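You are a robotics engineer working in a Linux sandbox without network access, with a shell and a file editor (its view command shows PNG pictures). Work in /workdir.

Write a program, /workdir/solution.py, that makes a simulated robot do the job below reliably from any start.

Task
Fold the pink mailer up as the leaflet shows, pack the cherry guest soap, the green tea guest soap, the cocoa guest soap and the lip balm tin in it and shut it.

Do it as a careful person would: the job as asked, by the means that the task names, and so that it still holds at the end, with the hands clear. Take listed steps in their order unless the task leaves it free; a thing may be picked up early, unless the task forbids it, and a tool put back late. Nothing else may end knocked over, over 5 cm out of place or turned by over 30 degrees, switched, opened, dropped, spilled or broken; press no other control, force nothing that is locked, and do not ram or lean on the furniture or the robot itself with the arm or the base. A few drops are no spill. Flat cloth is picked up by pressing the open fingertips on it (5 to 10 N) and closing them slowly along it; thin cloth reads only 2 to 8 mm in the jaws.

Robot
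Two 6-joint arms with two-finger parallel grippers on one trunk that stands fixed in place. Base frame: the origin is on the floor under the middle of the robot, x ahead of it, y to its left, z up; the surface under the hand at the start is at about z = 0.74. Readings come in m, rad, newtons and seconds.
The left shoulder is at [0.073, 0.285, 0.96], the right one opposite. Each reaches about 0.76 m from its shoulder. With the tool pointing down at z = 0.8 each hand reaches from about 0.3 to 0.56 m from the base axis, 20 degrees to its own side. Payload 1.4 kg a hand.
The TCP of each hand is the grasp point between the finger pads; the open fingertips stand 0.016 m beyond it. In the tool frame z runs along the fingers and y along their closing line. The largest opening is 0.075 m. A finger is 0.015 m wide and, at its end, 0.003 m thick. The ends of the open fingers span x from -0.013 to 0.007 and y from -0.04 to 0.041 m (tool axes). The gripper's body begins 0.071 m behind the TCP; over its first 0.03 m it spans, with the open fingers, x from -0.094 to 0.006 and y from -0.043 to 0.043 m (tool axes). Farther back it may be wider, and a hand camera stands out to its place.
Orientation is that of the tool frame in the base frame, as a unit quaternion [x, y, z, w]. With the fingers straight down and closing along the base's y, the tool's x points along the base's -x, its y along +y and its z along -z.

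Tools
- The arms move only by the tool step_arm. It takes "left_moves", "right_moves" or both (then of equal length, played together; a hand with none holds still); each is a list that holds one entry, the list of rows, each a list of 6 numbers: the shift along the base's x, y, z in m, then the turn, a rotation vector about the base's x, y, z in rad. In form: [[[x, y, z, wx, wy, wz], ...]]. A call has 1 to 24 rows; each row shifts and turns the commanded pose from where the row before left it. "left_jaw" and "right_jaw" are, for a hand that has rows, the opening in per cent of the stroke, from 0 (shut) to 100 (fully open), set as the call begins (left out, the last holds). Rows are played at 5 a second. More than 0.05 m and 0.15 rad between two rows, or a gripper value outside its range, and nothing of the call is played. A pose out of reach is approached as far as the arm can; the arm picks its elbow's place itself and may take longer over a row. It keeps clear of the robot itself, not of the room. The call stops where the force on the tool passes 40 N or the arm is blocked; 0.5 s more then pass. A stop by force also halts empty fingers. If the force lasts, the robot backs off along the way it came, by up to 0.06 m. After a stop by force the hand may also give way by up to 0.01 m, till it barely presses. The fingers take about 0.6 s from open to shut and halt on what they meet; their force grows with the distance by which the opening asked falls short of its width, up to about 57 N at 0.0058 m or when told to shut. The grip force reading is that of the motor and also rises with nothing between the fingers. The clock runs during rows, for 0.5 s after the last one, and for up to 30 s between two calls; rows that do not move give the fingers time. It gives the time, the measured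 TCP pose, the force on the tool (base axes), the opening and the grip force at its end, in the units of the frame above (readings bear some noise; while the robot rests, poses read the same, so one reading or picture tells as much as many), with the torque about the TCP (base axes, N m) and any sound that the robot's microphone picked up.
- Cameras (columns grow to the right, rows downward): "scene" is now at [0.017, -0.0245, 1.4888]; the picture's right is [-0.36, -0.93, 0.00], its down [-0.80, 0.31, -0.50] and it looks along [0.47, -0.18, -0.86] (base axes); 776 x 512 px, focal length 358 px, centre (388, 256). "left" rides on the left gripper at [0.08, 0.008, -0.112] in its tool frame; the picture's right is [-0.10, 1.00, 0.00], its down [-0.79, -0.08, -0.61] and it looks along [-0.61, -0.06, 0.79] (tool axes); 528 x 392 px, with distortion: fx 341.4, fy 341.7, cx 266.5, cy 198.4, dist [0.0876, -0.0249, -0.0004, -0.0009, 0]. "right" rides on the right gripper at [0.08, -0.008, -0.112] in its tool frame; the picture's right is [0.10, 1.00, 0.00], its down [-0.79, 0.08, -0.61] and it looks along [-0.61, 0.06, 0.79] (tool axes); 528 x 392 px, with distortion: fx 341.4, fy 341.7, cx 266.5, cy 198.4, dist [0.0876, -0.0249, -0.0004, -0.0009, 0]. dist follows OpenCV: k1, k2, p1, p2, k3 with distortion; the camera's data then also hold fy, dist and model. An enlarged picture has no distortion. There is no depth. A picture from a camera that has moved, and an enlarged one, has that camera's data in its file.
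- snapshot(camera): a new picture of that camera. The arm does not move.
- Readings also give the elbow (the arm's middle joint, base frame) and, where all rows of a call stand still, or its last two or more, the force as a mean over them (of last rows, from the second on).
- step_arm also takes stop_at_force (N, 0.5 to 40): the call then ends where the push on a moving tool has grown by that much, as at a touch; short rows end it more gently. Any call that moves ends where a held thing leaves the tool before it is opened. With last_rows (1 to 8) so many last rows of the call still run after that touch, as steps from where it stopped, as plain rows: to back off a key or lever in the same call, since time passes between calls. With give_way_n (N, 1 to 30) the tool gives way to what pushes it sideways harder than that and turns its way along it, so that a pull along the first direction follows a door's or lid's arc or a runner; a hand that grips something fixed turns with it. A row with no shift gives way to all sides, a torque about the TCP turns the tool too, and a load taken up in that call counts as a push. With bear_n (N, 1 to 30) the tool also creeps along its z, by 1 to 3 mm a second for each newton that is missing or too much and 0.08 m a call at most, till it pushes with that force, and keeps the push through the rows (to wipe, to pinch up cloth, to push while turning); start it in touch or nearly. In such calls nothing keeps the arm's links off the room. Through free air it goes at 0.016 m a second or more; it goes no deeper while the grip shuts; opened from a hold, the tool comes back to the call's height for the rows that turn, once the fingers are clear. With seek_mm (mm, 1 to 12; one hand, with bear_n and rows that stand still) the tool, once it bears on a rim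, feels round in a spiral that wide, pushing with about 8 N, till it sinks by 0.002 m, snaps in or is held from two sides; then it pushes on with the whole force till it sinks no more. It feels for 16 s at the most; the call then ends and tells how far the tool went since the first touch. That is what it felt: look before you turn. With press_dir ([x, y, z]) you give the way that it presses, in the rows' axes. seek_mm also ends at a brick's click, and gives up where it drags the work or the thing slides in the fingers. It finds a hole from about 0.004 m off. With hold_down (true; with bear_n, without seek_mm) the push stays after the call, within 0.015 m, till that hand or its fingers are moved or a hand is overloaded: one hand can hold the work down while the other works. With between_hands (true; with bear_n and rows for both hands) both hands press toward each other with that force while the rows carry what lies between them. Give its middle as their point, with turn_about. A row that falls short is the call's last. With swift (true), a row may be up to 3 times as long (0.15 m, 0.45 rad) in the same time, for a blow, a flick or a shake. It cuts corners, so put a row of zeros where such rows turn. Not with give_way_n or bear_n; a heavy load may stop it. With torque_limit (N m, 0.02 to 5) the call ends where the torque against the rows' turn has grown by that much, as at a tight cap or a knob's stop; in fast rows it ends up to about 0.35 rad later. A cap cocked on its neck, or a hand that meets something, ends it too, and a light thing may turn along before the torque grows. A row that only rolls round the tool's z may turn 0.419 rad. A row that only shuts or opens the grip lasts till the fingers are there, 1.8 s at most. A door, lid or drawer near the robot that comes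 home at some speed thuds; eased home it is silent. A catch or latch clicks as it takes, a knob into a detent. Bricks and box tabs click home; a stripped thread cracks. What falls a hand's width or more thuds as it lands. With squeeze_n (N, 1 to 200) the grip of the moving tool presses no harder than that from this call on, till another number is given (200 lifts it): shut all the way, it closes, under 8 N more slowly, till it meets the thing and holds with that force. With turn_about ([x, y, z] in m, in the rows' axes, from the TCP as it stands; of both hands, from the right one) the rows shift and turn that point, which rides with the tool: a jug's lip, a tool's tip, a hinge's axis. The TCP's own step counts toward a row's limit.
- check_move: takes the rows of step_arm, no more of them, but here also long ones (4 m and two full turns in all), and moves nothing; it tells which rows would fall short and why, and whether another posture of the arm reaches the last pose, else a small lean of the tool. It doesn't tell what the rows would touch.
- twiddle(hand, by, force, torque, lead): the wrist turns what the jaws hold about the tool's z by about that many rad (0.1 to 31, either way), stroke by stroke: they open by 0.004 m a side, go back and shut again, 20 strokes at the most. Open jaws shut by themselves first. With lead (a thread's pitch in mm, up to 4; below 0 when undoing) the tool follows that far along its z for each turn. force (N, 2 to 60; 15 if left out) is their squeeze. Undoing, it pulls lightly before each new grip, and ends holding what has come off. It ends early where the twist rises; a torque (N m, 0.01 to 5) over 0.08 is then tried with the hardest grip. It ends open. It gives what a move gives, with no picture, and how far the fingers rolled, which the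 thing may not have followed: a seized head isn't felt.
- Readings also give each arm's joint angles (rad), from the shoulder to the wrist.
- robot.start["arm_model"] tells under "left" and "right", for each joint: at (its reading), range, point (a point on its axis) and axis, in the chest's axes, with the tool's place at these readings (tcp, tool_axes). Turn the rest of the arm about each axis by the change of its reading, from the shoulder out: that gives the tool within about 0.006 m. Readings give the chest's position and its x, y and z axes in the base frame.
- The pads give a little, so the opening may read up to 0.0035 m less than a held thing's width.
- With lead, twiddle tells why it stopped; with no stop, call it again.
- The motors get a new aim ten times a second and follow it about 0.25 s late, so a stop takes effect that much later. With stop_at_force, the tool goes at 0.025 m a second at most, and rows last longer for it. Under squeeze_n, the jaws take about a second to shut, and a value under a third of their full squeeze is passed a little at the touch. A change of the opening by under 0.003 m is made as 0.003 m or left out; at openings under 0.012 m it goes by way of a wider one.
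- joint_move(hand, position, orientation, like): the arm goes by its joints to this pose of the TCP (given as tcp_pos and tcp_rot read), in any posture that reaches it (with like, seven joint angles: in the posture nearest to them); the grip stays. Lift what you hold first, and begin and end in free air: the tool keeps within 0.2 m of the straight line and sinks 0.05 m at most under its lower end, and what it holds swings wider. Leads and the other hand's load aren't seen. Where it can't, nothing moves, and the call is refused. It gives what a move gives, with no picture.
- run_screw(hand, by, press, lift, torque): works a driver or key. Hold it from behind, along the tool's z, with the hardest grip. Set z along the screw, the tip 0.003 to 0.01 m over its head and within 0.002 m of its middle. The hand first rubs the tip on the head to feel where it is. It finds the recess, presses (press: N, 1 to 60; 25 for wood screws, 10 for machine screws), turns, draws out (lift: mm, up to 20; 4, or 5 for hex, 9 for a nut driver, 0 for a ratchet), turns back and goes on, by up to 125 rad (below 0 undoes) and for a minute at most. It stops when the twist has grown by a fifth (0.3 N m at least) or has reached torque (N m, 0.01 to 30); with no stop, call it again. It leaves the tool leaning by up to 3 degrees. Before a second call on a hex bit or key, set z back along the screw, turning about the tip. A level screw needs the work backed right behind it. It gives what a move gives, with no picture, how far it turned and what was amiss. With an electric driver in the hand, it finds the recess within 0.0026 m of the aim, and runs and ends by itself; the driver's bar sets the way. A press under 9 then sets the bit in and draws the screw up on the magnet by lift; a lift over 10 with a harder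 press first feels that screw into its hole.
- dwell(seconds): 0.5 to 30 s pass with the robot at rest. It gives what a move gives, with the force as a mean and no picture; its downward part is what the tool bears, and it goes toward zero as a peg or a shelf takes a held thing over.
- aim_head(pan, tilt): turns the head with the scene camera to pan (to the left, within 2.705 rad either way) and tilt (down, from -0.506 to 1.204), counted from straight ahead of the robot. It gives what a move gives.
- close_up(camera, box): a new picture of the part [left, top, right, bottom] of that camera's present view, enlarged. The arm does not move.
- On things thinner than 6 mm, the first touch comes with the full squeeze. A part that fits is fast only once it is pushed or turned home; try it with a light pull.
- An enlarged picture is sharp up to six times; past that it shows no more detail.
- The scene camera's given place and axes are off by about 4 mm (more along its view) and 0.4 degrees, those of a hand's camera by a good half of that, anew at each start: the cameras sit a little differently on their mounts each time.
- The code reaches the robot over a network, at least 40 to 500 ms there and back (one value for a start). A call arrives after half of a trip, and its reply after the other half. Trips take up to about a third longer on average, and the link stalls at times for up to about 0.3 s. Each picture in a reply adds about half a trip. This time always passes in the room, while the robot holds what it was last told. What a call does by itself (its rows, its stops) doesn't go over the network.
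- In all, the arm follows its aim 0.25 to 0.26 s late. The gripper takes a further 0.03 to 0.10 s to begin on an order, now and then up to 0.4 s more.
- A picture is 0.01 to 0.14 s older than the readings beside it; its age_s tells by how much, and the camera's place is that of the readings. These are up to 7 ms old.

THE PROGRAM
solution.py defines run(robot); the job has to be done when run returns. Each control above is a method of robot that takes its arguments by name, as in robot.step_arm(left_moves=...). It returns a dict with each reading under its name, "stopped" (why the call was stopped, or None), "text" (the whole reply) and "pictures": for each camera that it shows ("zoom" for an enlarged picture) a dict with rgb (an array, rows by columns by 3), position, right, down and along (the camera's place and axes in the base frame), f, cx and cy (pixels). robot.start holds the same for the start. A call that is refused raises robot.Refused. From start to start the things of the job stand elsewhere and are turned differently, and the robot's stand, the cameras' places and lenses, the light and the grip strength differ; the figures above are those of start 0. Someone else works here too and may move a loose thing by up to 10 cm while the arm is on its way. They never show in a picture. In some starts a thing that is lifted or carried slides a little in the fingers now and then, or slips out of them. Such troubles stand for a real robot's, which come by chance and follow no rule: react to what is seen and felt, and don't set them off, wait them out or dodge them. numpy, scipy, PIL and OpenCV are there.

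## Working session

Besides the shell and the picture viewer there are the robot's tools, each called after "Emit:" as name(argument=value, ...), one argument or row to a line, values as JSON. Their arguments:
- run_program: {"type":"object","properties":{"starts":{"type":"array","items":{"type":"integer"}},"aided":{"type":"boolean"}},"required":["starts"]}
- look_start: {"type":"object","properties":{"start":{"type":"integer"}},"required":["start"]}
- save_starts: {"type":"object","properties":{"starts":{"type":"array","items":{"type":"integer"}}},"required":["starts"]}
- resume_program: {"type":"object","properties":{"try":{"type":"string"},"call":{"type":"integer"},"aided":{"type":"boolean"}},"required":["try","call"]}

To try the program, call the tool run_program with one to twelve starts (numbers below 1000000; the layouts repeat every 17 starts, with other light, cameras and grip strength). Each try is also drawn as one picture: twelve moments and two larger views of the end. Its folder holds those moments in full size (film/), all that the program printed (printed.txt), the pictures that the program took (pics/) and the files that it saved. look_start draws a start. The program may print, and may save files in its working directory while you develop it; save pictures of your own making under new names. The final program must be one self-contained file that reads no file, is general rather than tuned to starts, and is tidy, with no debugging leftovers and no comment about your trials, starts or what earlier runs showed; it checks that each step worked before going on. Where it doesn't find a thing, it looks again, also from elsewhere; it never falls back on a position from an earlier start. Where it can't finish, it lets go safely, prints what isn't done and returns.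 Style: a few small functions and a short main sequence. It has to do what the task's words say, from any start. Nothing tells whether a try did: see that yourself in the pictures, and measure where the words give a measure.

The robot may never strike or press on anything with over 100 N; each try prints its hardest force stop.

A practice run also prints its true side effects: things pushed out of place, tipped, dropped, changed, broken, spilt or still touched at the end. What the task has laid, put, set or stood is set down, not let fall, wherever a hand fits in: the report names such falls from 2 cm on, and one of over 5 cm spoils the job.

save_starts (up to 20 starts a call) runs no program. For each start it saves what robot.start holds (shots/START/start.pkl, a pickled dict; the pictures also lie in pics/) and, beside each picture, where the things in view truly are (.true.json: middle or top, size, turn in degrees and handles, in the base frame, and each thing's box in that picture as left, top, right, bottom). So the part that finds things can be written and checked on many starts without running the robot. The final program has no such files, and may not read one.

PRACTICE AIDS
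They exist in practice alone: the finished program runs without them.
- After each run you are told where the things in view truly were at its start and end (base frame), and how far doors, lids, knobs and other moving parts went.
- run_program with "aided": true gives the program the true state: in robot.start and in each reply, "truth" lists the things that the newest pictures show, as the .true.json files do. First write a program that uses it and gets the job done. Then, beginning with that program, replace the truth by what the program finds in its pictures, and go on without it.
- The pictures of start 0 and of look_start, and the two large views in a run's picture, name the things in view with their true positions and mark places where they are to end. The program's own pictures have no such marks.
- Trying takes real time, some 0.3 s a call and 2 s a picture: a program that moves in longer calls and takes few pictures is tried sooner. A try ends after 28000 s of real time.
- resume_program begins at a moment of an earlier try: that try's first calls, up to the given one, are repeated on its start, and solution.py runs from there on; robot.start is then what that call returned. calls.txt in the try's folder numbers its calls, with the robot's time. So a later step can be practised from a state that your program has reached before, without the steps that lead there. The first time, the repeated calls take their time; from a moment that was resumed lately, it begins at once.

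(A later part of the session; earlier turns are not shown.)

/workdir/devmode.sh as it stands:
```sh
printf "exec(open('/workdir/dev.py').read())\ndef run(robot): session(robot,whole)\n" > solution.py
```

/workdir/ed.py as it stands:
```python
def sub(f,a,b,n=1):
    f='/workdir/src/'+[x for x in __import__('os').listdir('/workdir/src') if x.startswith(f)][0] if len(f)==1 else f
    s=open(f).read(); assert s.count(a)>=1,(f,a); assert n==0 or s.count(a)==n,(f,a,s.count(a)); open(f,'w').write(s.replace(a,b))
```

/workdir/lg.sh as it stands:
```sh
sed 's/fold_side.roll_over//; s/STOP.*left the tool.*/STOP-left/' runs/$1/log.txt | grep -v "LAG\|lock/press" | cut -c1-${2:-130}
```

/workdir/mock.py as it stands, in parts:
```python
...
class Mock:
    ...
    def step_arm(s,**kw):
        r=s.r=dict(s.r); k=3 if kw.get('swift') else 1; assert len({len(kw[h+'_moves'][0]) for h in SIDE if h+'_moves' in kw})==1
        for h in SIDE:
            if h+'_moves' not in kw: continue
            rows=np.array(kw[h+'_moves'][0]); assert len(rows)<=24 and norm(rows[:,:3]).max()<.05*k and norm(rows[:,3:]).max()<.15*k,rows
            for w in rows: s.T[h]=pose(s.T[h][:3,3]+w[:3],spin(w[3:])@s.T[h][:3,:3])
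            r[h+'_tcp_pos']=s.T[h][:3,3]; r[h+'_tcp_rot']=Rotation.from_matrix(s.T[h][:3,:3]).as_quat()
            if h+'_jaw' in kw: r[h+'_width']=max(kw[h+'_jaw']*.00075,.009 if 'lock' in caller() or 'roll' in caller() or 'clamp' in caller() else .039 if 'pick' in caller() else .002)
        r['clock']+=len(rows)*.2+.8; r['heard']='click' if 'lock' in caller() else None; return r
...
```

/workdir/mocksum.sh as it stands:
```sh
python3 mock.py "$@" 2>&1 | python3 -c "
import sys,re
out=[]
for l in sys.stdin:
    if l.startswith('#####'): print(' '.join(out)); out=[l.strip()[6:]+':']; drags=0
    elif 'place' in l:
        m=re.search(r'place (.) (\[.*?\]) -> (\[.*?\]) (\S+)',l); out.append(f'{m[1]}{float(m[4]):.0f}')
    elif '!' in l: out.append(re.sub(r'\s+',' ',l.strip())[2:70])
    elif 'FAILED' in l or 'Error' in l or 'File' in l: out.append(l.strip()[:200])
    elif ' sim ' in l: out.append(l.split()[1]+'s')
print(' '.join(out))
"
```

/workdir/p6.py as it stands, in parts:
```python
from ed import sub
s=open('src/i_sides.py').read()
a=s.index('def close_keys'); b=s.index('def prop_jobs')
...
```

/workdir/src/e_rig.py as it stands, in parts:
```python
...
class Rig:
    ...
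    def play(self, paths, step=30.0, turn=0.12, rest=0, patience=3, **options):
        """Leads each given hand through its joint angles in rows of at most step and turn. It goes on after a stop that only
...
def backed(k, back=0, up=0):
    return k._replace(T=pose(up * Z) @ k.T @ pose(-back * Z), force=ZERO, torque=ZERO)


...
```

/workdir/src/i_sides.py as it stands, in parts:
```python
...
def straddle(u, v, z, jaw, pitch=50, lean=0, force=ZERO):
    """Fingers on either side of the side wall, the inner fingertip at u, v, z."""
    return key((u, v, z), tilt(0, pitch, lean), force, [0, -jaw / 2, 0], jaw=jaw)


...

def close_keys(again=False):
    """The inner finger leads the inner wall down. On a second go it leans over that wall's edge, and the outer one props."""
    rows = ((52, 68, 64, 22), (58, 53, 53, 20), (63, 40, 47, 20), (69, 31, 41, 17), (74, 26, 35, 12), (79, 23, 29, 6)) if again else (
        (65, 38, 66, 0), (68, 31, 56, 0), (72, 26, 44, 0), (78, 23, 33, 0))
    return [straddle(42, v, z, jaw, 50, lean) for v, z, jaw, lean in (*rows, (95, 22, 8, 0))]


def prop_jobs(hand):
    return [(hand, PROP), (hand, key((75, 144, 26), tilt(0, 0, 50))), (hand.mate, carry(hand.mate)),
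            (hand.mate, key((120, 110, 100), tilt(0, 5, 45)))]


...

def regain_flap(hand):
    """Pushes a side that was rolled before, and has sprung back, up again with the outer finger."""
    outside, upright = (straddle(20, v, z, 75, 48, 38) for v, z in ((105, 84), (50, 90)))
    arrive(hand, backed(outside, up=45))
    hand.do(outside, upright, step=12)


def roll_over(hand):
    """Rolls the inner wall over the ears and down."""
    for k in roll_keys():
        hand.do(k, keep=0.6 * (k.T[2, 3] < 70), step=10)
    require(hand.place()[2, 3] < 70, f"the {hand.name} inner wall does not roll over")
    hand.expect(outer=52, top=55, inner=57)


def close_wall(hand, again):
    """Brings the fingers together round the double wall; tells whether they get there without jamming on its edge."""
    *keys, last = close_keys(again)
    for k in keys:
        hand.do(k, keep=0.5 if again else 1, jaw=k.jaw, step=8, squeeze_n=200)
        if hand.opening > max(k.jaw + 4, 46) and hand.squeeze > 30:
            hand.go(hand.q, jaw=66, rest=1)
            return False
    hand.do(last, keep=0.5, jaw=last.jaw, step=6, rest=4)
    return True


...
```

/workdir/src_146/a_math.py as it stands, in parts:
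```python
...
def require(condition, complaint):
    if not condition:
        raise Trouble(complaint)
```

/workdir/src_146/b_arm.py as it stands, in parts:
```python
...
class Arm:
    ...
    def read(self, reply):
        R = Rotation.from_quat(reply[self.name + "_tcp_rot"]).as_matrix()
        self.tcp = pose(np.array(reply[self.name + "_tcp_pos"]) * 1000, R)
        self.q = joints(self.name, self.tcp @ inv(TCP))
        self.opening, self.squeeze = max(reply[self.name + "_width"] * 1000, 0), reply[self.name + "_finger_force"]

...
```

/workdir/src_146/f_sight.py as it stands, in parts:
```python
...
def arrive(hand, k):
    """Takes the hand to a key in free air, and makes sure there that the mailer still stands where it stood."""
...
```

```bash
cd /workdir; bash lg.sh 160_start8 110 | tail -n +6
```

```text
243 roll_over l[31 85 48]P[0 2 -3] li=84 lt=33 lo=90 lbe=93 lfe=92
244 close_wall l[41 82 39]P[1 3 -2]w66.1/2 li=91 lt=30 lfe=89
245 close_wall l[41 84 35]P[1 4 -1]w57.4/16 li=101 lt=23 M[369 -90 -3 0]
246 close_wall l[41 86 33]P[4 4 -4]w54.7/48 li=111 lt=15 rfe=88
247 close_wall l[43 82 35]P[-1 1 0]w66.1/2 li=79 lt=29 lo=85
first False
248 close_wall l[40 91 43]P[-0 -1 1]w64.6/8 li=87 lt=20 rfe=90 lo=69 lfe=83 M[367 -90 -2 0]
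249 close_wall l[38 91 42]P[1 -1 1]w61.9/49 li=109 lt=-3
250 close_wall l[39 92 42]P[-1 0 1]w65.7/0 li=64 lt=12
second False
251 squeeze_wall l[40 93 42]P[-0 0 0]w65.7/0 
252 squeeze_wall l[40 93 42]P[-0 0 0]w65.7/0 
253 squeeze_wall l[40 93 42]P[-0 0 0] lt=14 lo=66
254 squeeze_wall l[45 101 25]P[-2 0 1] li=83 lt=26 lo=62
255 squeeze_wall l[45 102 25]P[-1 -0 -0]w61.9/52 li=89 lt=18 lo=66 lfe=85
256 squeeze_wall l[46 103 26]P[-1 0 1]w61.9/52 
257 squeeze_wall l[47 104 26]P[-1 0 1]w61.9/52 
258 squeeze_wall l[47 104 26]P[-0 0 0] li=86 lt=21 lo=63
259 squeeze_wall l[46 102 25]P[-1 -0 0] 
260 squeeze_wall l[46 102 25]P[-1 -0 0]w61.9/52 li=90 lt=18 lo=67 lfe=89
261 squeeze_wall l[46 103 26]P[-1 -0 1]w61.9/52 
262 squeeze_wall l[47 104 26]P[-0 -0 0]w61.9/52 
FAILED Trouble('the left wall does not close')  squeeze_wall require
=== 262 FAILED t=367 real=85
```

```bash
cd /workdir && cat > p7.py <<'EOF'
from ed import sub
s=open('src/i_sides.py').read()
a=s.index('def close_keys'); b=s.index('def prop_jobs')
s=s[:a]+'''def close_keys(again=False):
    """The inner finger leads the inner wall down. On a second go it first leans over that wall, and the outer one props."""
    direct = [(65, 38, 66, 0), (68, 31, 56, 0), (72, 26, 44, 0), (78, 23, 33, 0)]
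    leaning = [(42, 92, 75, 36), (50, 88, 62, 36), (57, 68, 54, 26), (60, 52, 50, 20), (64, 40, 46, 20), (69, 31, 41, 17),
               (74, 26, 35, 12), (79, 23, 29, 6)]
    return [straddle(42, v, z, jaw, 50, lean) for v, z, jaw, lean in (leaning if again else direct) + [(95, 22, 8, 0)]]


'''+s[b:]
a=s.index('def regain_flap'); b=s.index('def roll_over')
s=s[:a]+'''def regain_flap(hand):
    """Brings the outer finger behind a side that was rolled before and has sprung back."""
    outside = straddle(35, 105, 84, 75, 50, 36)
    arrive(hand, backed(outside, up=45))
    hand.do(outside, step=12)


'''+s[b:]
s=s.replace("hand.go(hand.q, jaw=66, rest=1)","hand.go(hand.q, jaw=75, rest=1)")
open('src/i_sides.py','w').write(s)
EOF
python3 p7.py
```

```text
(no output)
```

Emit:
resume_program(
  try="146_start8",
  call=238,
  aided=true,
)

```text
start 8: the program ran to its end; ended at 368 s after 21 calls; force stops 0; side effects: order board was pushed out of place; mailer right back ear is still touched; mailer left side is still touched; mailer left inner is still touched; picture: runs/161_start8/film.png
truly, at the start (base frame, m): pink mailer middle [0.317, -0.068, 0.741], turned -85.0 degrees; cherry guest soap middle [0.292, 0.235, 0.757], turned -107.0 degrees; pink mailer inside top [0.321, -0.067, 0.743], turned -85.0 degrees; green tea guest soap middle [0.388, 0.206, 0.757], turned -107.0 degrees; cocoa guest soap middle [0.401, -0.453, 0.757], turned 67.0 degrees; lip balm tin middle [0.309, -0.414, 0.757], turned 67.0 degrees; pink mailer right inner wall middle [0.334, -0.271, 0.741], turned to 0.0 degrees (shut 90.0, open 0.0); pink mailer right wall top middle [0.331, -0.237, 0.741], turned to 0.0 degrees (shut 90.0, open 0.0); pink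 mailer left outer wall middle [0.306, 0.067, 0.741], turned to 0.0 degrees (shut 90.0, open 0.0); pink mailer right outer wall middle [0.329, -0.202, 0.741], turned to 0.0 degrees (shut 90.0, open 0.0); pink mailer left wall top middle [0.303, 0.102, 0.741], turned to 0.0 degrees (shut 90.0, open 0.0); pink mailer left front ear middle [0.212, 0.052, 0.741], turned to -0.0 degrees (shut 90.0, open 0.0); pink mailer right front ear middle [0.234, -0.204, 0.741], turned to -0.0 degrees (shut 90.0, open 0.0); pink mailer left inner wall middle [0.3, 0.136, 0.741], turned to 0.0 degrees (shut 90.0, open 0.0); pink mailer left back ear middle [0.4, 0.068, 0.741], turned to 0.0 degrees (shut 90.0, open 0.0); pink mailer right back ear middle [0.422, -0.188, 0.741], turned to 0.0 degrees (shut 90.0, open 0.0)
truly, at the end (base frame, m): pink mailer middle [0.38, -0.094, 0.742], turned -97.0 degrees; cherry guest soap middle [0.227, 0.269, 0.757], turned -132.0 degrees; pink mailer inside top [0.384, -0.094, 0.743], turned -97.0 degrees; cocoa guest soap middle [0.401, -0.453, 0.757], turned 67.0 degrees; lip balm tin middle [0.309, -0.414, 0.757], turned 67.0 degrees; pink mailer right back ear middle [0.405, -0.199, 0.775], turned to 86.7 degrees (shut 90.0, open 0.0); pink mailer left back ear middle [0.43, 0.0, 0.775], turned to 91.8 degrees (shut 90.0, open 0.0); pink mailer left inner wall middle [0.389, -0.014, 0.787], turned to 108.5 degrees (shut 90.0, open 0.0); pink mailer left outer wall middle [0.392, 0.009, 0.773], turned to 89.2 degrees (shut 90.0, open 0.0); pink mailer left wall top middle [0.392, 0.008, 0.808], turned to 32.8 degrees (shut 90.0, open 0.0); pink mailer right outer wall middle [0.363, -0.228, 0.742], turned to 0.6 degrees (shut 90.0, open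 0.0); pink mailer right front ear middle [0.325, -0.191, 0.777], turned to 84.4 degrees (shut 90.0, open 0.0); pink mailer left front ear middle [0.35, 0.011, 0.777], turned to 89.4 degrees (shut 90.0, open 0.0); pink mailer right wall top middle [0.359, -0.262, 0.743], turned to 0.0 degrees (shut 90.0, open 0.0); pink mailer left lid wing middle [0.467, 0.012, 0.868], turned to 1.4 degrees (shut 90.0, open 0.0); pink mailer back wall middle [0.446, -0.102, 0.774], turned to 84.6 degrees (shut 90.0, open 0.0)
truly, parts that move: pink mailer right inner wall turns from 90 (shut) to 0 (open) degrees: 0 at the start, 0 to 0 on the way, 0 at the end; pink mailer right wall top turns from 90 (shut) to 0 (open) degrees: 0 at the start, 0 to 0 on the way, 0 at the end; pink mailer left outer wall turns from 90 (shut) to 0 (open) degrees: 0 at the start, 0 to 91.7 on the way, 89.2 at the end; pink mailer right outer wall turns from 90 (shut) to 0 (open) degrees: 0 at the start, 0 to 0.8 on the way, 0.6 at the end; pink mailer left wall top turns from 90 (shut) to 0 (open) degrees: 0 at the start, 0 to 53.9 on the way, 32.8 at the end; pink mailer left front ear turns from 90 (shut) to 0 (open) degrees: -0 at the start, -0 to 100.8 on the way, 89.4 at the end; pink mailer right front ear turns from 90 (shut) to 0 (open) degrees: -0 at the start, -0 to 90.3 on the way, 84.4 at the end; pink mailer left inner wall turns from 90 (shut) to 0 (open) degrees: 0 at the start, 0 to 115.3 on the way, 108.5 at the end
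```

```bash
cd /workdir; bash lg.sh 161_start8 110 | tail -n +9
```

```text
246 close_wall l[46 87 38]P[2 4 -5]w46.0/15 li=106 lt=24 rfe=88
247 close_wall l[50 90 37]P[4 3 -10]w37.6/40 rbe=88 li=113 M[372 -92 -4 0]
248 close_wall l[51 94 38]P[6 0 -12]w27.0/44 li=115 lt=34
first True
249 close_wall l[32 84 42]P[-2 1 2] li=79 lt=32 lo=83 lbe=91 lfe=88
250 close_wall l[34 87 50]P[0 0 0]w61.9/1 li=82 lt=27 STOP-left
251 close_wall l[35 86 52]P[-2 1 3]w61.9/1 lo=82
252 close_wall l[39 83 53]P[-2 2 3]w54.3/3 li=89 lt=20 lo=87 lfe=96 M[374 -93 -5 0]
253 close_wall l[47 82 55]P[-0 -0 0]w49.8/1 li=88 lt=22 rfe=86 lfe=89 M[377 -94 -7 0]
254 close_wall l[49 83 42]P[1 -1 -2]w44.5/0 li=97 lt=30 lo=90 lfe=91
255 close_wall l[49 85 40]P[-0 -0 -2]w39.5/1 li=103
256 close_wall l[53 86 41]P[0 0 0]w35.7/4 li=108 M[379 -94 -7 1] STOP-left
257 close_wall l[54 86 41]P[0 0 0]w35.3/3  STOP-left
258 close_wall l[54 86 39]P[0 0 0]w35.3/3 lt=33 STOP-left
259 close_wall l[55 86 39]P[0 0 0]w35.3/3  STOP-left
FAILED Trouble('stopped in row 6 (left hand): the held thing left the tool; the commanded pose is now the meas
=== 259 FAILED t=368 real=97
```

```bash
cd /workdir && cat > p8.py <<'EOF'
from ed import sub
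sub('e','require(row and patience, stopped)','require(row and patience > 0, stopped)')
sub('e','return self.play(eased, step, turn, 0, patience - 1, **options)','return self.play(eased, step, turn, 0, patience - (1 if row[2] == "blocked" else 0.25), **options)')
EOF
python3 p8.py; bash devmode.sh; time bash mocksum.sh 0 12; sed -n '/^def side_jobs/,/^def fold_ear/p' src/i_sides.py
```

```text
0: l2 r20 l1 r22 r3 r3 l2 FAILED the left wall does not close <module> fold_box fold_side g lock squeeze_wall require 273s
12: l2 r3 l2 r5 l1 r8 r1 r3 tight right stand_walls/prop_walls [41 125 21 99 10] l2 FAILED the left wall does not close <module> fold_box fold_side g lock squeeze_wall require 283s
def side_jobs(hand):
    keys = [*flap_keys()[:2], *flap_keys()[3::2], roll_keys()[0], roll_keys()[3], close_keys()[-1]]
    return [(hand, k) for k in keys] + [(hand.mate, k) for k in (carry(hand.mate), tipped(hand.mate))]


def fold_ear(hand, name, end):
real	0m23.370s
user	0m33.499s
sys	0m2.304s
```

```bash
cd /workdir && sed -i "s/if 'lock' in caller() or 'roll' in caller()/if 'lock' in caller() or 'close_wall' in caller()/" mock.py && bash mocksum.sh 0 && cat sum.sh
```

```text
0: l2 r20 l1 r22 r3 r3 l2 r1 l386 r2 609s
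# summary of a run number: stops, failures and last lines
for d in runs/$1_start*; do echo "## $d: $(grep -c . $d/log.txt) lines, $(grep '^===' $d/log.txt | tail -1)"; grep -E 'STOP|FAIL|CHECK|RETRY' $d/log.txt | grep -v 'left the tool' | cut -c1-${2:-200}; done
```

Emit:
run_program(
  starts=[6,12,16,204,205,21,25,27,28,32,19,24],
  aided=true,
)

```text
start 6: the program ran to its end; ended at 852 s after 440 calls; force stops 0; side effects: mailer right back ear is still touched; mailer right front ear is still touched; picture: runs/162_start6/film.png
truly, at the start (base frame, m): pink mailer middle [0.466, -0.187, 0.741], turned -92.0 degrees; cherry guest soap middle [0.435, 0.124, 0.757], turned -90.0 degrees; pink mailer inside top [0.47, -0.187, 0.743], turned -92.0 degrees; green tea guest soap middle [0.535, 0.124, 0.757], turned -90.0 degrees; cocoa guest soap middle [0.421, -0.5, 0.757], turned -90.0 degrees; lip balm tin middle [0.521, -0.5, 0.757], turned -90.0 degrees; pink mailer left front ear middle [0.377, -0.055, 0.741], turned to -0.0 degrees (shut 90.0, open 0.0); pink mailer left inner wall middle [0.474, 0.017, 0.741], turned to 0.0 degrees (shut 90.0, open 0.0); pink mailer left wall top middle [0.473, -0.017, 0.741], turned to 0.0 degrees (shut 90.0, open 0.0); pink mailer left outer wall middle [0.471, -0.052, 0.741], turned to 0.0 degrees (shut 90.0, open 0.0); pink mailer front wall middle [0.371, -0.183, 0.741], turned to 0.0 degrees (shut 90.0, open 0.0); order board middle [0.485, 0.124, 0.744], turned -90.0 degrees; pink mailer left back ear middle [0.565, -0.062, 0.741], turned to 0.0 degrees (shut 90.0, open 0.0); sample board middle [0.471, -0.5, 0.744], turned -90.0 degrees; pink mailer right front ear middle [0.367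, -0.312, 0.741], turned to -0.0 degrees (shut 90.0, open 0.0); pink mailer right inner wall middle [0.458, -0.391, 0.741], turned to 0.0 degrees (shut 90.0, open 0.0)
truly, at the end (base frame, m): pink mailer middle [0.454, -0.172, 0.742], turned -101.0 degrees; cherry guest soap middle [0.431, 0.136, 0.757], turned -86.0 degrees; pink mailer inside top [0.458, -0.173, 0.743], turned -101.0 degrees; green tea guest soap middle [0.531, 0.142, 0.757], turned -87.0 degrees; cocoa guest soap middle [0.421, -0.5, 0.757], turned -90.0 degrees; lip balm tin middle [0.521, -0.5, 0.757], turned -90.0 degrees; pink mailer left back ear middle [0.509, -0.081, 0.774], turned to 89.5 degrees (shut 90.0, open 0.0); pink mailer right back ear middle [0.471, -0.278, 0.774], turned to 89.1 degrees (shut 90.0, open 0.0); pink mailer left inner wall middle [0.472, -0.078, 0.774], turned to 89.5 degrees (shut 90.0, open 0.0); pink mailer left outer wall middle [0.474, -0.071, 0.774], turned to 89.5 degrees (shut 90.0, open 0.0); pink mailer left wall top middle [0.473, -0.074, 0.805], turned to 89.8 degrees (shut 90.0, open 0.0); pink mailer right outer wall middle [0.428, -0.305, 0.742], turned to 0.6 degrees (shut 90.0, open 0.0); pink mailer left front ear middle [0.437, -0.067, 0.774], turned to 89.5 degrees (shut 90.0, open 0.0); pink mailer right front ear middle [0.398, -0.264, 0.774], turned to 87.6 degrees (shut 90.0, open 0.0); pink mailer right wall top middle [0.422, -0.339, 0.743], turned to 0.2 degrees (shut 90.0, open 0.0); pink mailer left lid wing middle [0.542, -0.072, 0.869], turned to 1.3 degrees (shut 90.0, open 0.0)
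truly, parts that move: pink mailer left front ear turns from 90 (shut) to 0 (open) degrees: -0 at the start, -0 to 150.8 on the way, 89.5 at the end; pink mailer left inner wall turns from 90 (shut) to 0 (open) degrees: 0 at the start, -0.3 to 123.2 on the way, 89.5 at the end; pink mailer left wall top turns from 90 (shut) to 0 (open) degrees: 0 at the start, -0.4 to 90.5 on the way, 89.8 at the end; pink mailer left outer wall turns from 90 (shut) to 0 (open) degrees: 0 at the start, 0 to 91.5 on the way, 89.5 at the end; pink mailer front wall turns from 90 (shut) to 0 (open) degrees: 0 at the start, 0 to 89.8 on the way, 86.4 at the end; pink mailer left back ear turns from 90 (shut) to 0 (open) degrees: 0 at the start, -0.9 to 169.2 on the way, 89.5 at the end; pink mailer right front ear turns from 90 (shut) to 0 (open) degrees: -0 at the start, -0 to 158.2 on the way, 87.6 at the end; pink mailer right inner wall turns from 90 (shut) to 0 (open) degrees: 0 at the start, 0 to 0 on the way, 0 at the end
Trouble: stopped in row 3 (left hand): the arm was blocked; the commanded pose is now the measured one.
Trouble: stopped in row 4 (left hand): the arm was blocked; the commanded pose is now the measured one.
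Trouble: stopped in row 4 (left hand): the arm was blocked; the commanded pose is now the measured one.

start 12: the program ran to its end; ended at 871 s after 467 calls; force stops 0; side effects: none; picture: runs/162_start12/film.png
truly, at the start (base frame, m): pink mailer middle [0.326, 0.039, 0.741], turned -133.0 degrees; cherry guest soap middle [0.286, 0.295, 0.757], turned -73.0 degrees; pink mailer inside top [0.329, 0.037, 0.743], turned -133.0 degrees; green tea guest soap middle [0.381, 0.325, 0.757], turned -73.0 degrees; cocoa guest soap middle [0.426, -0.349, 0.757], turned 67.0 degrees; lip balm tin middle [0.334, -0.31, 0.757], turned 67.0 degrees; pink mailer right back ear middle [0.308, -0.119, 0.741], turned to 0.0 degrees (shut 90.0, open 0.0); pink mailer right lid wing middle [0.388, -0.175, 0.741], turned to 0.0 degrees (shut 90.0, open 0.0); pink mailer front wall middle [0.256, 0.104, 0.741], turned to 0.0 degrees (shut 90.0, open 0.0); pink mailer right outer wall middle [0.235, -0.06, 0.741], turned to 0.0 degrees (shut 90.0, open 0.0); pink mailer left front ear middle [0.344, 0.198, 0.741], turned to -0.0 degrees (shut 90.0, open 0.0); pink mailer left outer wall middle [0.418, 0.139, 0.741], turned to 0.0 degrees (shut 90.0, open 0.0); pink mailer back wall middle [0.397, -0.025, 0.741], turned to -0.0 degrees (shut 90.0, open 0.0); pink mailer left wall top middle [0.441, 0.164, 0.741], turned to 0.0 degrees (shut 90.0, open 0.0); pink mailer lid middle [0.466, -0.089, 0.741], turned to 0.0 degrees (shut 90.0, open 0.0); pink mailer left inner wall middle [0.465, 0.19, 0.741], turned to 0.0 degrees (shut 90.0, open 0.0)
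truly, at the end (base frame, m): pink mailer middle [0.393, -0.039, 0.741], turned -97.0 degrees; cherry guest soap middle [0.425, 0.003, 0.752], turned 174.0 degrees; pink mailer inside top [0.397, -0.039, 0.743], turned -97.0 degrees; green tea guest soap middle [0.374, -0.028, 0.752], turned 172.0 degrees; order board middle [0.334, 0.31, 0.744], turned -73.0 degrees; sample board middle [0.38, -0.33, 0.744], turned 67.0 degrees; pink mailer right wall top middle [0.381, -0.138, 0.805], turned to 89.8 degrees (shut 90.0, open 0.0); pink mailer right outer wall middle [0.381, -0.142, 0.773], turned to 89.6 degrees (shut 90.0, open 0.0); pink mailer right lid wing middle [0.382, -0.131, 0.779], turned to 89.1 degrees (shut 90.0, open 0.0); pink mailer right back ear middle [0.415, -0.142, 0.771], turned to 89.6 degrees (shut 90.0, open 0.0); pink mailer left wall top middle [0.405, 0.061, 0.805], turned to 89.3 degrees (shut 90.0, open 0.0); pink mailer left front ear middle [0.369, 0.065, 0.772], turned to 89.6 degrees (shut 90.0, open 0.0); pink mailer left outer wall middle [0.405, 0.064, 0.773], turned to 89.6 degrees (shut 90.0, open 0.0); pink mailer left inner wall middle [0.404, 0.057, 0.774], turned to 90.0 degrees (shut 90.0, open 0.0); pink mailer left lid wing middle [0.404, 0.053, 0.779], turned to 89.1 degrees (shut 90.0, open 0.0); pink mailer lid middle [0.393, -0.039, 0.802], turned to 90.9 degrees (shut 90.0, open 0.0)
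truly, parts that move: pink mailer right back ear turns from 90 (shut) to 0 (open) degrees: 0 at the start, -6.7 to 161.7 on the way, 89.6 at the end; pink mailer right lid wing turns from 90 (shut) to 0 (open) degrees: 0 at the start, 0 to 149.5 on the way, 89.1 at the end; pink mailer front wall turns from 90 (shut) to 0 (open) degrees: 0 at the start, 0 to 90.1 on the way, 89.2 at the end; pink mailer right outer wall turns from 90 (shut) to 0 (open) degrees: 0 at the start, 0 to 90.4 on the way, 89.6 at the end; pink mailer left front ear turns from 90 (shut) to 0 (open) degrees: -0 at the start, -0.1 to 151.7 on the way, 89.6 at the end; pink mailer left outer wall turns from 90 (shut) to 0 (open) degrees: 0 at the start, 0 to 90.4 on the way, 89.6 at the end; pink mailer back wall turns from 90 (shut) to 0 (open) degrees: -0 at the start, -0 to 139.2 on the way, 91.2 at the end; pink mailer left wall top turns from 90 (shut) to 0 (open) degrees: 0 at the start, 0 to 93.4 on the way, 89.3 at the end

start 16: the program ran to its end; ended at 827 s after 460 calls; force stops 0; side effects: none; picture: runs/162_start16/film.png
truly, at the start (base frame, m): pink mailer middle [0.442, -0.138, 0.741], turned -94.0 degrees; cherry guest soap middle [0.439, 0.205, 0.757], turned -110.0 degrees; green tea guest soap middle [0.533, 0.172, 0.757], turned -110.0 degrees; cocoa guest soap middle [0.421, -0.45, 0.757], turned -90.0 degrees; lip balm tin middle [0.521, -0.45, 0.757], turned -90.0 degrees; pink mailer left front ear middle [0.358, -0.003, 0.741], turned to -0.0 degrees (shut 90.0, open 0.0); pink mailer left wall top middle [0.455, 0.031, 0.741], turned to 0.0 degrees (shut 90.0, open 0.0); pink mailer left inner wall middle [0.458, 0.065, 0.741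], turned to 0.0 degrees (shut 90.0, open 0.0); pink mailer left outer wall middle [0.452, -0.004, 0.741], turned to 0.0 degrees (shut 90.0, open 0.0); pink mailer front wall middle [0.347, -0.131, 0.741], turned to 0.0 degrees (shut 90.0, open 0.0); order board middle [0.486, 0.189, 0.744], turned -110.0 degrees; pink mailer left back ear middle [0.546, -0.017, 0.741], turned to 0.0 degrees (shut 90.0, open 0.0); sample board middle [0.471, -0.45, 0.744], turned -90.0 degrees; pink mailer right inner wall middle [0.427, -0.342, 0.741], turned to 0.0 degrees (shut 90.0, open 0.0); pink mailer right front ear middle [0.339, -0.259, 0.741], turned to -0.0 degrees (shut 90.0, open 0.0); pink mailer right wall top middle [0.43, -0.308, 0.741], turned to 0.0 degrees (shut 90.0, open 0.0)
truly, at the end (base frame, m): pink mailer middle [0.4, -0.07, 0.741], turned -103.0 degrees; cherry guest soap middle [0.445, -0.027, 0.752], turned 162.0 degrees; green tea guest soap middle [0.386, -0.057, 0.752], turned 162.0 degrees; pink mailer right wall top middle [0.378, -0.168, 0.805], turned to 89.0 degrees (shut 90.0, open 0.0); pink mailer right outer wall middle [0.377, -0.171, 0.773], turned to 89.6 degrees (shut 90.0, open 0.0); pink mailer right front ear middle [0.343, -0.16, 0.772], turned to 89.6 degrees (shut 90.0, open 0.0); pink mailer right lid wing middle [0.379, -0.16, 0.779], turned to 89.1 degrees (shut 90.0, open 0.0); pink mailer right inner wall middle [0.378, -0.164, 0.774], turned to 90.4 degrees (shut 90.0, open 0.0); pink mailer right back ear middle [0.411, -0.176, 0.771], turned to 89.6 degrees (shut 90.0, open 0.0); sample board middle [0.471, -0.45, 0.744], turned -90.0 degrees; order board middle [0.486, 0.189, 0.744], turned -110.0 degrees; pink mailer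 lid middle [0.4, -0.07, 0.802], turned to 90.9 degrees (shut 90.0, open 0.0); pink mailer front wall middle [0.337, -0.056, 0.773], turned to 89.2 degrees (shut 90.0, open 0.0); pink mailer tuck flap middle [0.34, -0.057, 0.772], turned to 88.7 degrees (shut 90.0, open 0.0); pink mailer back wall middle [0.461, -0.084, 0.773], turned to 91.2 degrees (shut 90.0, open 0.0); pink mailer left front ear middle [0.387, 0.035, 0.772], turned to 89.6 degrees (shut 90.0, open 0.0)
truly, parts that move: pink mailer left front ear turns from 90 (shut) to 0 (open) degrees: -0 at the start, -0 to 150.7 on the way, 89.6 at the end; pink mailer left wall top turns from 90 (shut) to 0 (open) degrees: 0 at the start, -3.6 to 93.3 on the way, 90.1 at the end; pink mailer left inner wall turns from 90 (shut) to 0 (open) degrees: 0 at the start, -3.3 to 109.9 on the way, 89.2 at the end; pink mailer left outer wall turns from 90 (shut) to 0 (open) degrees: 0 at the start, 0 to 90.5 on the way, 89.6 at the end; pink mailer front wall turns from 90 (shut) to 0 (open) degrees: 0 at the start, 0 to 90.8 on the way, 89.2 at the end; pink mailer left back ear turns from 90 (shut) to 0 (open) degrees: 0 at the start, -1 to 161.2 on the way, 89.6 at the end; pink mailer right inner wall turns from 90 (shut) to 0 (open) degrees: 0 at the start, -0.1 to 108.8 on the way, 90.4 at the end; pink mailer right front ear turns from 90 (shut) to 0 (open) degrees: -0 at the start, -0 to 157.5 on the way, 89.6 at the end

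start 204: the program ran to its end; ended at 718 s after 457 calls; force stops 0; side effects: none; picture: runs/162_start204/film.png
truly, at the start (base frame, m): pink mailer middle [0.461, -0.183, 0.741], turned -96.0 degrees; cherry guest soap middle [0.39, 0.135, 0.757], turned -88.0 degrees; pink mailer inside top [0.465, -0.183, 0.743], turned -96.0 degrees; green tea guest soap middle [0.489, 0.139, 0.757], turned -88.0 degrees; cocoa guest soap middle [0.352, -0.506, 0.757], turned -110.0 degrees; lip balm tin middle [0.446, -0.54, 0.757], turned -110.0 degrees; pink mailer left front ear middle [0.38, -0.045, 0.741], turned to -0.0 degrees (shut 90.0, open 0.0); pink mailer right front ear middle [0.354, -0.301, 0.741], turned to -0.0 degrees (shut 90.0, open 0.0); pink mailer front wall middle [0.366, -0.173, 0.741], turned to 0.0 degrees (shut 90.0, open 0.0); pink mailer left outer wall middle [0.474, -0.048, 0.741], turned to 0.0 degrees (shut 90.0, open 0.0); pink mailer left wall top middle [0.478, -0.014, 0.741], turned to 0.0 degrees (shut 90.0, open 0.0); pink mailer right outer wall middle [0.448, -0.317, 0.741], turned to 0.0 degrees (shut 90.0, open 0.0); pink mailer left inner wall middle [0.481, 0.021, 0.741], turned to 0.0 degrees (shut 90.0, open 0.0); pink mailer right wall top middle [0.444, -0.352, 0.741], turned to 0.0 degrees (shut 90.0, open 0.0); order board middle [0.439, 0.137, 0.744], turned -88.0 degrees; pink mailer right inner wall middle [0.441, -0.386, 0.741], turned to 0.0 degrees (shut 90.0, open 0.0)
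truly, at the end (base frame, m): pink mailer middle [0.382, -0.06, 0.741], turned -109.0 degrees; cherry guest soap middle [0.425, -0.019, 0.752], turned 160.0 degrees; pink mailer inside top [0.385, -0.061, 0.743], turned -109.0 degrees; green tea guest soap middle [0.371, -0.046, 0.752], turned 165.0 degrees; pink mailer right wall top middle [0.349, -0.155, 0.805], turned to 90.1 degrees (shut 90.0, open 0.0); pink mailer right outer wall middle [0.348, -0.158, 0.773], turned to 89.6 degrees (shut 90.0, open 0.0); pink mailer right back ear middle [0.382, -0.166, 0.771], turned to 89.6 degrees (shut 90.0, open 0.0); pink mailer right lid wing middle [0.352, -0.148, 0.779], turned to 89.1 degrees (shut 90.0, open 0.0); pink mailer right inner wall middle [0.351, -0.151, 0.773], turned to 89.3 degrees (shut 90.0, open 0.0); pink mailer right front ear middle [0.316, -0.143, 0.772], turned to 89.6 degrees (shut 90.0, open 0.0); sample board middle [0.399, -0.523, 0.744], turned -110.0 degrees; order board middle [0.439, 0.139, 0.744], turned -87.0 degrees; pink mailer lid middle [0.382, -0.06, 0.802], turned to 90.9 degrees (shut 90.0, open 0.0); pink mailer back wall middle [0.442, -0.08, 0.773], turned to 91.2 degrees (shut 90.0, open 0.0); pink mailer left front ear middle [0.38, 0.046, 0.772], turned to 89.6 degrees (shut 90.0, open 0.0); pink mailer tuck flap middle [0.323, -0.04, 0.772], turned to 88.7 degrees (shut 90.0, open 0.0)
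truly, parts that move: pink mailer left front ear turns from 90 (shut) to 0 (open) degrees: -0 at the start, -0 to 152.6 on the way, 89.6 at the end; pink mailer right front ear turns from 90 (shut) to 0 (open) degrees: -0 at the start, -0 to 163.4 on the way, 89.6 at the end; pink mailer front wall turns from 90 (shut) to 0 (open) degrees: 0 at the start, 0 to 91.7 on the way, 89.2 at the end; pink mailer left outer wall turns from 90 (shut) to 0 (open) degrees: 0 at the start, 0 to 90.4 on the way, 89.6 at the end; pink mailer left wall top turns from 90 (shut) to 0 (open) degrees: 0 at the start, 0 to 98.3 on the way, 91 at the end; pink mailer right outer wall turns from 90 (shut) to 0 (open) degrees: 0 at the start, 0 to 90.4 on the way, 89.6 at the end; pink mailer left inner wall turns from 90 (shut) to 0 (open) degrees: 0 at the start, 0 to 106 on the way, 88.4 at the end; pink mailer right wall top turns from 90 (shut) to 0 (open) degrees: 0 at the start, 0 to 98.5 on the way, 90.1 at the end

start 205: the program ran to its end; ended at 660 s after 430 calls; force stops 0; side effects: none; picture: runs/162_start205/film.png
truly, at the start (base frame, m): pink mailer middle [0.461, 0.047, 0.741], turned -68.0 degrees; cherry guest soap middle [0.43, 0.373, 0.757], turned -103.0 degrees; pink mailer inside top [0.465, 0.048, 0.743], turned -68.0 degrees; green tea guest soap middle [0.527, 0.349, 0.757], turned -103.0 degrees; cocoa guest soap middle [0.421, -0.3, 0.757], turned -90.0 degrees; lip balm tin middle [0.521, -0.3, 0.757], turned -90.0 degrees; pink mailer left inner wall middle [0.384, 0.236, 0.741], turned to 0.0 degrees (shut 90.0, open 0.0); pink mailer left wall top middle [0.397, 0.204, 0.741], turned to 0.0 degrees (shut 90.0, open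 0.0); pink mailer left front ear middle [0.325, 0.131, 0.741], turned to -0.0 degrees (shut 90.0, open 0.0); pink mailer left outer wall middle [0.41, 0.172, 0.741], turned to 0.0 degrees (shut 90.0, open 0.0); pink mailer right front ear middle [0.422, -0.108, 0.741], turned to -0.0 degrees (shut 90.0, open 0.0); pink mailer front wall middle [0.373, 0.011, 0.741], turned to 0.0 degrees (shut 90.0, open 0.0); pink mailer left back ear middle [0.5, 0.201, 0.741], turned to 0.0 degrees (shut 90.0, open 0.0); pink mailer right outer wall middle [0.512, -0.078, 0.741], turned to 0.0 degrees (shut 90.0, open 0.0); order board middle [0.479, 0.361, 0.744], turned -103.0 degrees; pink mailer right wall top middle [0.525, -0.111, 0.741], turned to 0.0 degrees (shut 90.0, open 0.0)
truly, at the end (base frame, m): pink mailer middle [0.385, 0.01, 0.741], turned -88.0 degrees; cherry guest soap middle [0.416, 0.058, 0.752], turned -172.0 degrees; pink mailer inside top [0.389, 0.01, 0.743], turned -88.0 degrees; green tea guest soap middle [0.363, 0.02, 0.752], turned -178.0 degrees; order board middle [0.479, 0.361, 0.744], turned -103.0 degrees; sample board middle [0.471, -0.3, 0.744], turned -90.0 degrees; pink mailer left wall top middle [0.382, 0.11, 0.805], turned to 90.0 degrees (shut 90.0, open 0.0); pink mailer left front ear middle [0.347, 0.109, 0.772], turned to 89.6 degrees (shut 90.0, open 0.0); pink mailer left outer wall middle [0.382, 0.113, 0.773], turned to 89.6 degrees (shut 90.0, open 0.0); pink mailer left inner wall middle [0.382, 0.106, 0.773], turned to 89.3 degrees (shut 90.0, open 0.0); pink mailer left lid wing middle [0.382, 0.102, 0.779], turned to 89.1 degrees (shut 90.0, open 0.0); pink mailer right wall top middle [0.388, -0.091, 0.804], turned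 to 91.1 degrees (shut 90.0, open 0.0); pink mailer left back ear middle [0.417, 0.111, 0.771], turned to 89.6 degrees (shut 90.0, open 0.0); pink mailer right front ear middle [0.353, -0.092, 0.772], turned to 89.6 degrees (shut 90.0, open 0.0); pink mailer right outer wall middle [0.389, -0.094, 0.773], turned to 89.6 degrees (shut 90.0, open 0.0); pink mailer right inner wall middle [0.388, -0.087, 0.773], turned to 88.2 degrees (shut 90.0, open 0.0)
truly, parts that move: pink mailer left inner wall turns from 90 (shut) to 0 (open) degrees: 0 at the start, 0 to 109.3 on the way, 89.3 at the end; pink mailer left wall top turns from 90 (shut) to 0 (open) degrees: 0 at the start, 0 to 98.2 on the way, 90 at the end; pink mailer left front ear turns from 90 (shut) to 0 (open) degrees: -0 at the start, -0 to 162 on the way, 89.6 at the end; pink mailer left outer wall turns from 90 (shut) to 0 (open) degrees: 0 at the start, 0 to 90.4 on the way, 89.6 at the end; pink mailer right front ear turns from 90 (shut) to 0 (open) degrees: -0 at the start, -0 to 155.9 on the way, 89.6 at the end; pink mailer front wall turns from 90 (shut) to 0 (open) degrees: 0 at the start, 0 to 89.7 on the way, 89.2 at the end; pink mailer left back ear turns from 90 (shut) to 0 (open) degrees: 0 at the start, -4.8 to 156.6 on the way, 89.6 at the end; pink mailer right outer wall turns from 90 (shut) to 0 (open) degrees: 0 at the start, 0 to 90.4 on the way, 89.6 at the end

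start 21: the program ran to its end; ended at 308 s after 218 calls; force stops 0; side effects: none; picture: runs/162_start21/film.png
truly, at the start (base frame, m): pink mailer middle [0.362, -0.065, 0.741], turned -116.0 degrees; cherry guest soap middle [0.425, 0.294, 0.757], turned 129.0 degrees; pink mailer inside top [0.366, -0.066, 0.743], turned -116.0 degrees; green tea guest soap middle [0.348, 0.23, 0.757], turned 129.0 degrees; cocoa guest soap middle [0.361, -0.372, 0.757], turned 97.0 degrees; lip balm tin middle [0.262, -0.385, 0.757], turned 97.0 degrees; pink mailer left front ear middle [0.334, 0.092, 0.741], turned to -0.0 degrees (shut 90.0, open 0.0); pink mailer right outer wall middle [0.303, -0.186, 0.741], turned to 0.0 degrees (shut 90.0, open 0.0); pink mailer right back ear middle [0.391, -0.221, 0.741], turned to 0.0 degrees (shut 90.0, open 0.0); pink mailer right wall top middle [0.288, -0.217, 0.741], turned to 0.0 degrees (shut 90.0, open 0.0); pink mailer right inner wall middle [0.273, -0.248, 0.741], turned to 0.0 degrees (shut 90.0, open 0.0); pink mailer left outer wall middle [0.422, 0.057, 0.741], turned to 0.0 degrees (shut 90.0, open 0.0); pink mailer left wall top middle [0.437, 0.088, 0.741], turned to 0.0 degrees (shut 90.0, open 0.0); pink mailer back wall middle [0.449, -0.106, 0.741], turned to -0.0 degrees (shut 90.0, open 0.0); pink mailer right front ear middle [0.222, -0.139, 0.741], turned to -0.0 degrees (shut 90.0, open 0.0); pink mailer front wall middle [0.277, -0.023, 0.741], turned to 0.0 degrees (shut 90.0, open 0.0)
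truly, at the end (base frame, m): pink mailer middle [0.362, -0.065, 0.741], turned -116.0 degrees; cherry guest soap middle [0.425, 0.294, 0.757], turned 129.0 degrees; pink mailer inside top [0.366, -0.066, 0.743], turned -116.0 degrees; green tea guest soap middle [0.348, 0.23, 0.757], turned 129.0 degrees; cocoa guest soap middle [0.361, -0.372, 0.757], turned 97.0 degrees; lip balm tin middle [0.262, -0.385, 0.757], turned 97.0 degrees; sample board middle [0.311, -0.378, 0.744], turned 97.0 degrees; pink mailer right inner wall middle [0.273, -0.248, 0.741], turned to 0.0 degrees (shut 90.0, open 0.0); pink mailer right wall top middle [0.288, -0.217, 0.741], turned to 0.0 degrees (shut 90.0, open 0.0); order board middle [0.386, 0.262, 0.744], turned 129.0 degrees; pink mailer right outer wall middle [0.303, -0.186, 0.741], turned to 0.0 degrees (shut 90.0, open 0.0); pink mailer right back ear middle [0.391, -0.221, 0.741], turned to 0.0 degrees (shut 90.0, open 0.0); pink mailer right front ear middle [0.222, -0.139, 0.741], turned to -0.0 degrees (shut 90.0, open 0.0); pink mailer right lid wing middle [0.484, -0.252, 0.741], turned to 0.0 degrees (shut 90.0, open 0.0); pink mailer left front ear middle [0.334, 0.092, 0.741], turned to -0.0 degrees (shut 90.0, open 0.0); pink mailer left inner wall middle [0.452, 0.119, 0.741], turned to 0.0 degrees (shut 90.0, open 0.0)
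truly, parts that move: pink mailer left front ear turns from 90 (shut) to 0 (open) degrees: -0 at the start, -0 to -0 on the way, -0 at the end; pink mailer right outer wall turns from 90 (shut) to 0 (open) degrees: 0 at the start, 0 to 0 on the way, 0 at the end; pink mailer right back ear turns from 90 (shut) to 0 (open) degrees: 0 at the start, 0 to 0 on the way, 0 at the end; pink mailer right wall top turns from 90 (shut) to 0 (open) degrees: 0 at the start, 0 to 0 on the way, 0 at the end; pink mailer right inner wall turns from 90 (shut) to 0 (open) degrees: 0 at the start, 0 to 0 on the way, 0 at the end; pink mailer left outer wall turns from 90 (shut) to 0 (open) degrees: 0 at the start, 0 to 0 on the way, 0 at the end; pink mailer left wall top turns from 90 (shut) to 0 (open) degrees: 0 at the start, 0 to 0 on the way, 0 at the end; pink mailer back wall turns from 90 (shut) to 0 (open) degrees: -0 at the start, -0 to -0 on the way, -0 at the end
Trouble: the mailer does not lie where it lay.
Trouble: the mailer does not lie where it lay.
Trouble: the mailer does not lie where it lay.

start 25: the program ran to its end; ended at 915 s after 542 calls; force stops 0; side effects: none; picture: runs/162_start25/film.png
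truly, at the start (base frame, m): pink mailer middle [0.317, -0.068, 0.741], turned -85.0 degrees; cherry guest soap middle [0.292, 0.235, 0.757], turned -107.0 degrees; pink mailer inside top [0.321, -0.067, 0.743], turned -85.0 degrees; green tea guest soap middle [0.388, 0.206, 0.757], turned -107.0 degrees; cocoa guest soap middle [0.401, -0.453, 0.757], turned 67.0 degrees; lip balm tin middle [0.309, -0.414, 0.757], turned 67.0 degrees; pink mailer left outer wall middle [0.306, 0.067, 0.741], turned to 0.0 degrees (shut 90.0, open 0.0); pink mailer left front ear middle [0.212, 0.052, 0.741], turned to -0.0 degrees (shut 90.0, open 0.0); pink mailer left wall top middle [0.303, 0.102, 0.741], turned to 0.0 degrees (shut 90.0, open 0.0); pink mailer left inner wall middle [0.3, 0.136, 0.741], turned to 0.0 degrees (shut 90.0, open 0.0); pink mailer front wall middle [0.222, -0.076, 0.741], turned to 0.0 degrees (shut 90.0, open 0.0); pink mailer left back ear middle [0.4, 0.068, 0.741], turned to 0.0 degrees (shut 90.0, open 0.0); pink mailer right inner wall middle [0.334, -0.271, 0.741], turned to 0.0 degrees (shut 90.0, open 0.0); pink mailer back wall middle [0.412, -0.06, 0.741], turned to -0.0 degrees (shut 90.0, open 0.0); pink mailer right wall top middle [0.331, -0.237, 0.741], turned to 0.0 degrees (shut 90.0, open 0.0); pink mailer right outer wall middle [0.329, -0.202, 0.741], turned to 0.0 degrees (shut 90.0, open 0.0)
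truly, at the end (base frame, m): pink mailer middle [0.397, -0.057, 0.741], turned -102.0 degrees; cherry guest soap middle [0.434, -0.013, 0.752], turned 164.0 degrees; pink mailer inside top [0.401, -0.058, 0.743], turned -102.0 degrees; green tea guest soap middle [0.376, -0.044, 0.752], turned 167.0 degrees; sample board middle [0.355, -0.434, 0.744], turned 67.0 degrees; order board middle [0.34, 0.221, 0.744], turned -107.0 degrees; pink mailer right wall top middle [0.377, -0.155, 0.805], turned to 89.8 degrees (shut 90.0, open 0.0); pink mailer right outer wall middle [0.376, -0.158, 0.773], turned to 89.6 degrees (shut 90.0, open 0.0); pink mailer right front ear middle [0.342, -0.148, 0.772], turned to 89.6 degrees (shut 90.0, open 0.0); pink mailer right lid wing middle [0.378, -0.147, 0.779], turned to 89.1 degrees (shut 90.0, open 0.0); pink mailer right inner wall middle [0.377, -0.151, 0.774], turned to 89.5 degrees (shut 90.0, open 0.0); pink mailer right back ear middle [0.411, -0.162, 0.771], turned to 89.6 degrees (shut 90.0, open 0.0); pink mailer lid middle [0.398, -0.057, 0.802], turned to 90.9 degrees (shut 90.0, open 0.0); pink mailer front wall middle [0.334, -0.044, 0.773], turned to 89.2 degrees (shut 90.0, open 0.0); pink mailer tuck flap middle [0.337, -0.044, 0.772], turned to 88.7 degrees (shut 90.0, open 0.0); pink mailer back wall middle [0.459, -0.07, 0.773], turned to 91.2 degrees (shut 90.0, open 0.0)
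truly, parts that move: pink mailer left outer wall turns from 90 (shut) to 0 (open) degrees: 0 at the start, 0 to 91 on the way, 89.6 at the end; pink mailer left front ear turns from 90 (shut) to 0 (open) degrees: -0 at the start, -0 to 158.5 on the way, 89.6 at the end; pink mailer left wall top turns from 90 (shut) to 0 (open) degrees: 0 at the start, 0 to 81.1 on the way, 79.7 at the end; pink mailer left inner wall turns from 90 (shut) to 0 (open) degrees: 0 at the start, 0 to 123.2 on the way, 99.5 at the end; pink mailer front wall turns from 90 (shut) to 0 (open) degrees: 0 at the start, 0 to 89.4 on the way, 89.2 at the end; pink mailer left back ear turns from 90 (shut) to 0 (open) degrees: 0 at the start, -0.8 to 160.7 on the way, 89.6 at the end; pink mailer right inner wall turns from 90 (shut) to 0 (open) degrees: 0 at the start, 0 to 110.1 on the way, 89.5 at the end; pink mailer back wall turns from 90 (shut) to 0 (open) degrees: -0 at the start, -0 to 138.2 on the way, 91.2 at the end

start 27: the program ran to its end; ended at 797 s after 462 calls; force stops 0; side effects: none; picture: runs/162_start27/film.png
truly, at the start (base frame, m): pink mailer middle [0.471, -0.1, 0.741], turned -114.0 degrees; cherry guest soap middle [0.455, 0.191, 0.757], turned -63.0 degrees; pink mailer inside top [0.475, -0.101, 0.743], turned -114.0 degrees; green tea guest soap middle [0.544, 0.237, 0.757], turned -63.0 degrees; cocoa guest soap middle [0.421, -0.45, 0.757], turned -90.0 degrees; lip balm tin middle [0.521, -0.45, 0.757], turned -90.0 degrees; sample board middle [0.471, -0.45, 0.744], turned -90.0 degrees; order board middle [0.499, 0.214, 0.744], turned -63.0 degrees; pink mailer right inner wall middle [0.39, -0.287, 0.741], turned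 to 0.0 degrees (shut 90.0, open 0.0); pink mailer right wall top middle [0.403, -0.255, 0.741], turned to 0.0 degrees (shut 90.0, open 0.0); pink mailer right outer wall middle [0.417, -0.223, 0.741], turned to 0.0 degrees (shut 90.0, open 0.0)
truly, at the end (base frame, m): pink mailer middle [0.405, -0.05, 0.741], turned -96.0 degrees; cherry guest soap middle [0.439, -0.006, 0.752], turned -179.0 degrees; green tea guest soap middle [0.385, -0.035, 0.752], turned 175.0 degrees; pink mailer right wall top middle [0.395, -0.15, 0.805], turned to 88.3 degrees (shut 90.0, open 0.0); sample board middle [0.471, -0.45, 0.744], turned -90.0 degrees; pink mailer right outer wall middle [0.395, -0.153, 0.773], turned to 89.6 degrees (shut 90.0, open 0.0); pink mailer right lid wing middle [0.396, -0.142, 0.779], turned to 89.1 degrees (shut 90.0, open 0.0); order board middle [0.499, 0.214, 0.744], turned -63.0 degrees; pink mailer left wall top middle [0.415, 0.05, 0.804], turned to 91.0 degrees (shut 90.0, open 0.0); pink mailer left front ear middle [0.38, 0.053, 0.772], turned to 89.6 degrees (shut 90.0, open 0.0); pink mailer lid middle [0.406, -0.05, 0.802], turned to 91.0 degrees (shut 90.0, open 0.0); pink mailer front wall middle [0.341, -0.044, 0.773], turned to 89.2 degrees (shut 90.0, open 0.0); pink mailer tuck flap middle [0.344, -0.044, 0.772], turned to 88.6 degrees (shut 90.0, open 0.0); pink mailer left outer wall middle [0.415, 0.053, 0.773], turned to 89.6 degrees (shut 90.0, open 0.0); pink mailer left inner wall middle [0.415, 0.046, 0.773], turned to 88.4 degrees (shut 90.0, open 0.0); pink mailer left lid wing middle [0.414, 0.042, 0.779], turned to 89.1 degrees (shut 90.0, open 0.0)
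truly, parts that move: pink mailer right inner wall turns from 90 (shut) to 0 (open) degrees: 0 at the start, 0 to 109.2 on the way, 91 at the end; pink mailer right wall top turns from 90 (shut) to 0 (open) degrees: 0 at the start, 0 to 98.1 on the way, 88.3 at the end; pink mailer right outer wall turns from 90 (shut) to 0 (open) degrees: 0 at the start, 0 to 90.4 on the way, 89.6 at the end; pink mailer left front ear turns from 90 (shut) to 0 (open) degrees: -0 at the start, -0 to 151.8 on the way, 89.6 at the end; pink mailer right back ear turns from 90 (shut) to 0 (open) degrees: 0 at the start, -3.3 to 159.1 on the way, 89.6 at the end; pink mailer right lid wing turns from 90 (shut) to 0 (open) degrees: 0 at the start, 0 to 149.3 on the way, 89.1 at the end; pink mailer front wall turns from 90 (shut) to 0 (open) degrees: 0 at the start, 0 to 90 on the way, 89.2 at the end; pink mailer back wall turns from 90 (shut) to 0 (open) degrees: -0 at the start, -0 to 136.8 on the way, 91.2 at the end
Trouble: the cocoa soap has slipped out.

start 28: the program ran to its end; ended at 720 s after 445 calls; force stops 0; side effects: none; picture: runs/162_start28/film.png
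truly, at the start (base frame, m): pink mailer middle [0.396, -0.042, 0.741], turned -115.0 degrees; cherry guest soap middle [0.328, 0.274, 0.757], turned -89.0 degrees; pink mailer inside top [0.4, -0.044, 0.743], turned -115.0 degrees; green tea guest soap middle [0.428, 0.276, 0.757], turned -89.0 degrees; cocoa guest soap middle [0.321, -0.35, 0.757], turned -90.0 degrees; lip balm tin middle [0.421, -0.35, 0.757], turned -90.0 degrees; pink mailer left front ear middle [0.366, 0.114, 0.741], turned to -0.0 degrees (shut 90.0, open 0.0); pink mailer right wall top middle [0.323, -0.196, 0.741], turned to 0.0 degrees (shut 90.0, open 0.0); pink mailer right outer wall middle [0.338, -0.164, 0.741], turned to 0.0 degrees (shut 90.0, open 0.0); pink mailer right front ear middle [0.256, -0.118, 0.741], turned to -0.0 degrees (shut 90.0, open 0.0); pink mailer right inner wall middle [0.308, -0.227, 0.741], turned to 0.0 degrees (shut 90.0, open 0.0); pink mailer front wall middle [0.31, -0.002, 0.741], turned to 0.0 degrees (shut 90.0, open 0.0); pink mailer left outer wall middle [0.454, 0.08, 0.741], turned to 0.0 degrees (shut 90.0, open 0.0); order board middle [0.378, 0.275, 0.744], turned -89.0 degrees; pink mailer left wall top middle [0.469, 0.111, 0.741], turned to 0.0 degrees (shut 90.0, open 0.0); pink mailer right back ear middle [0.426, -0.199, 0.741], turned to 0.0 degrees (shut 90.0, open 0.0)
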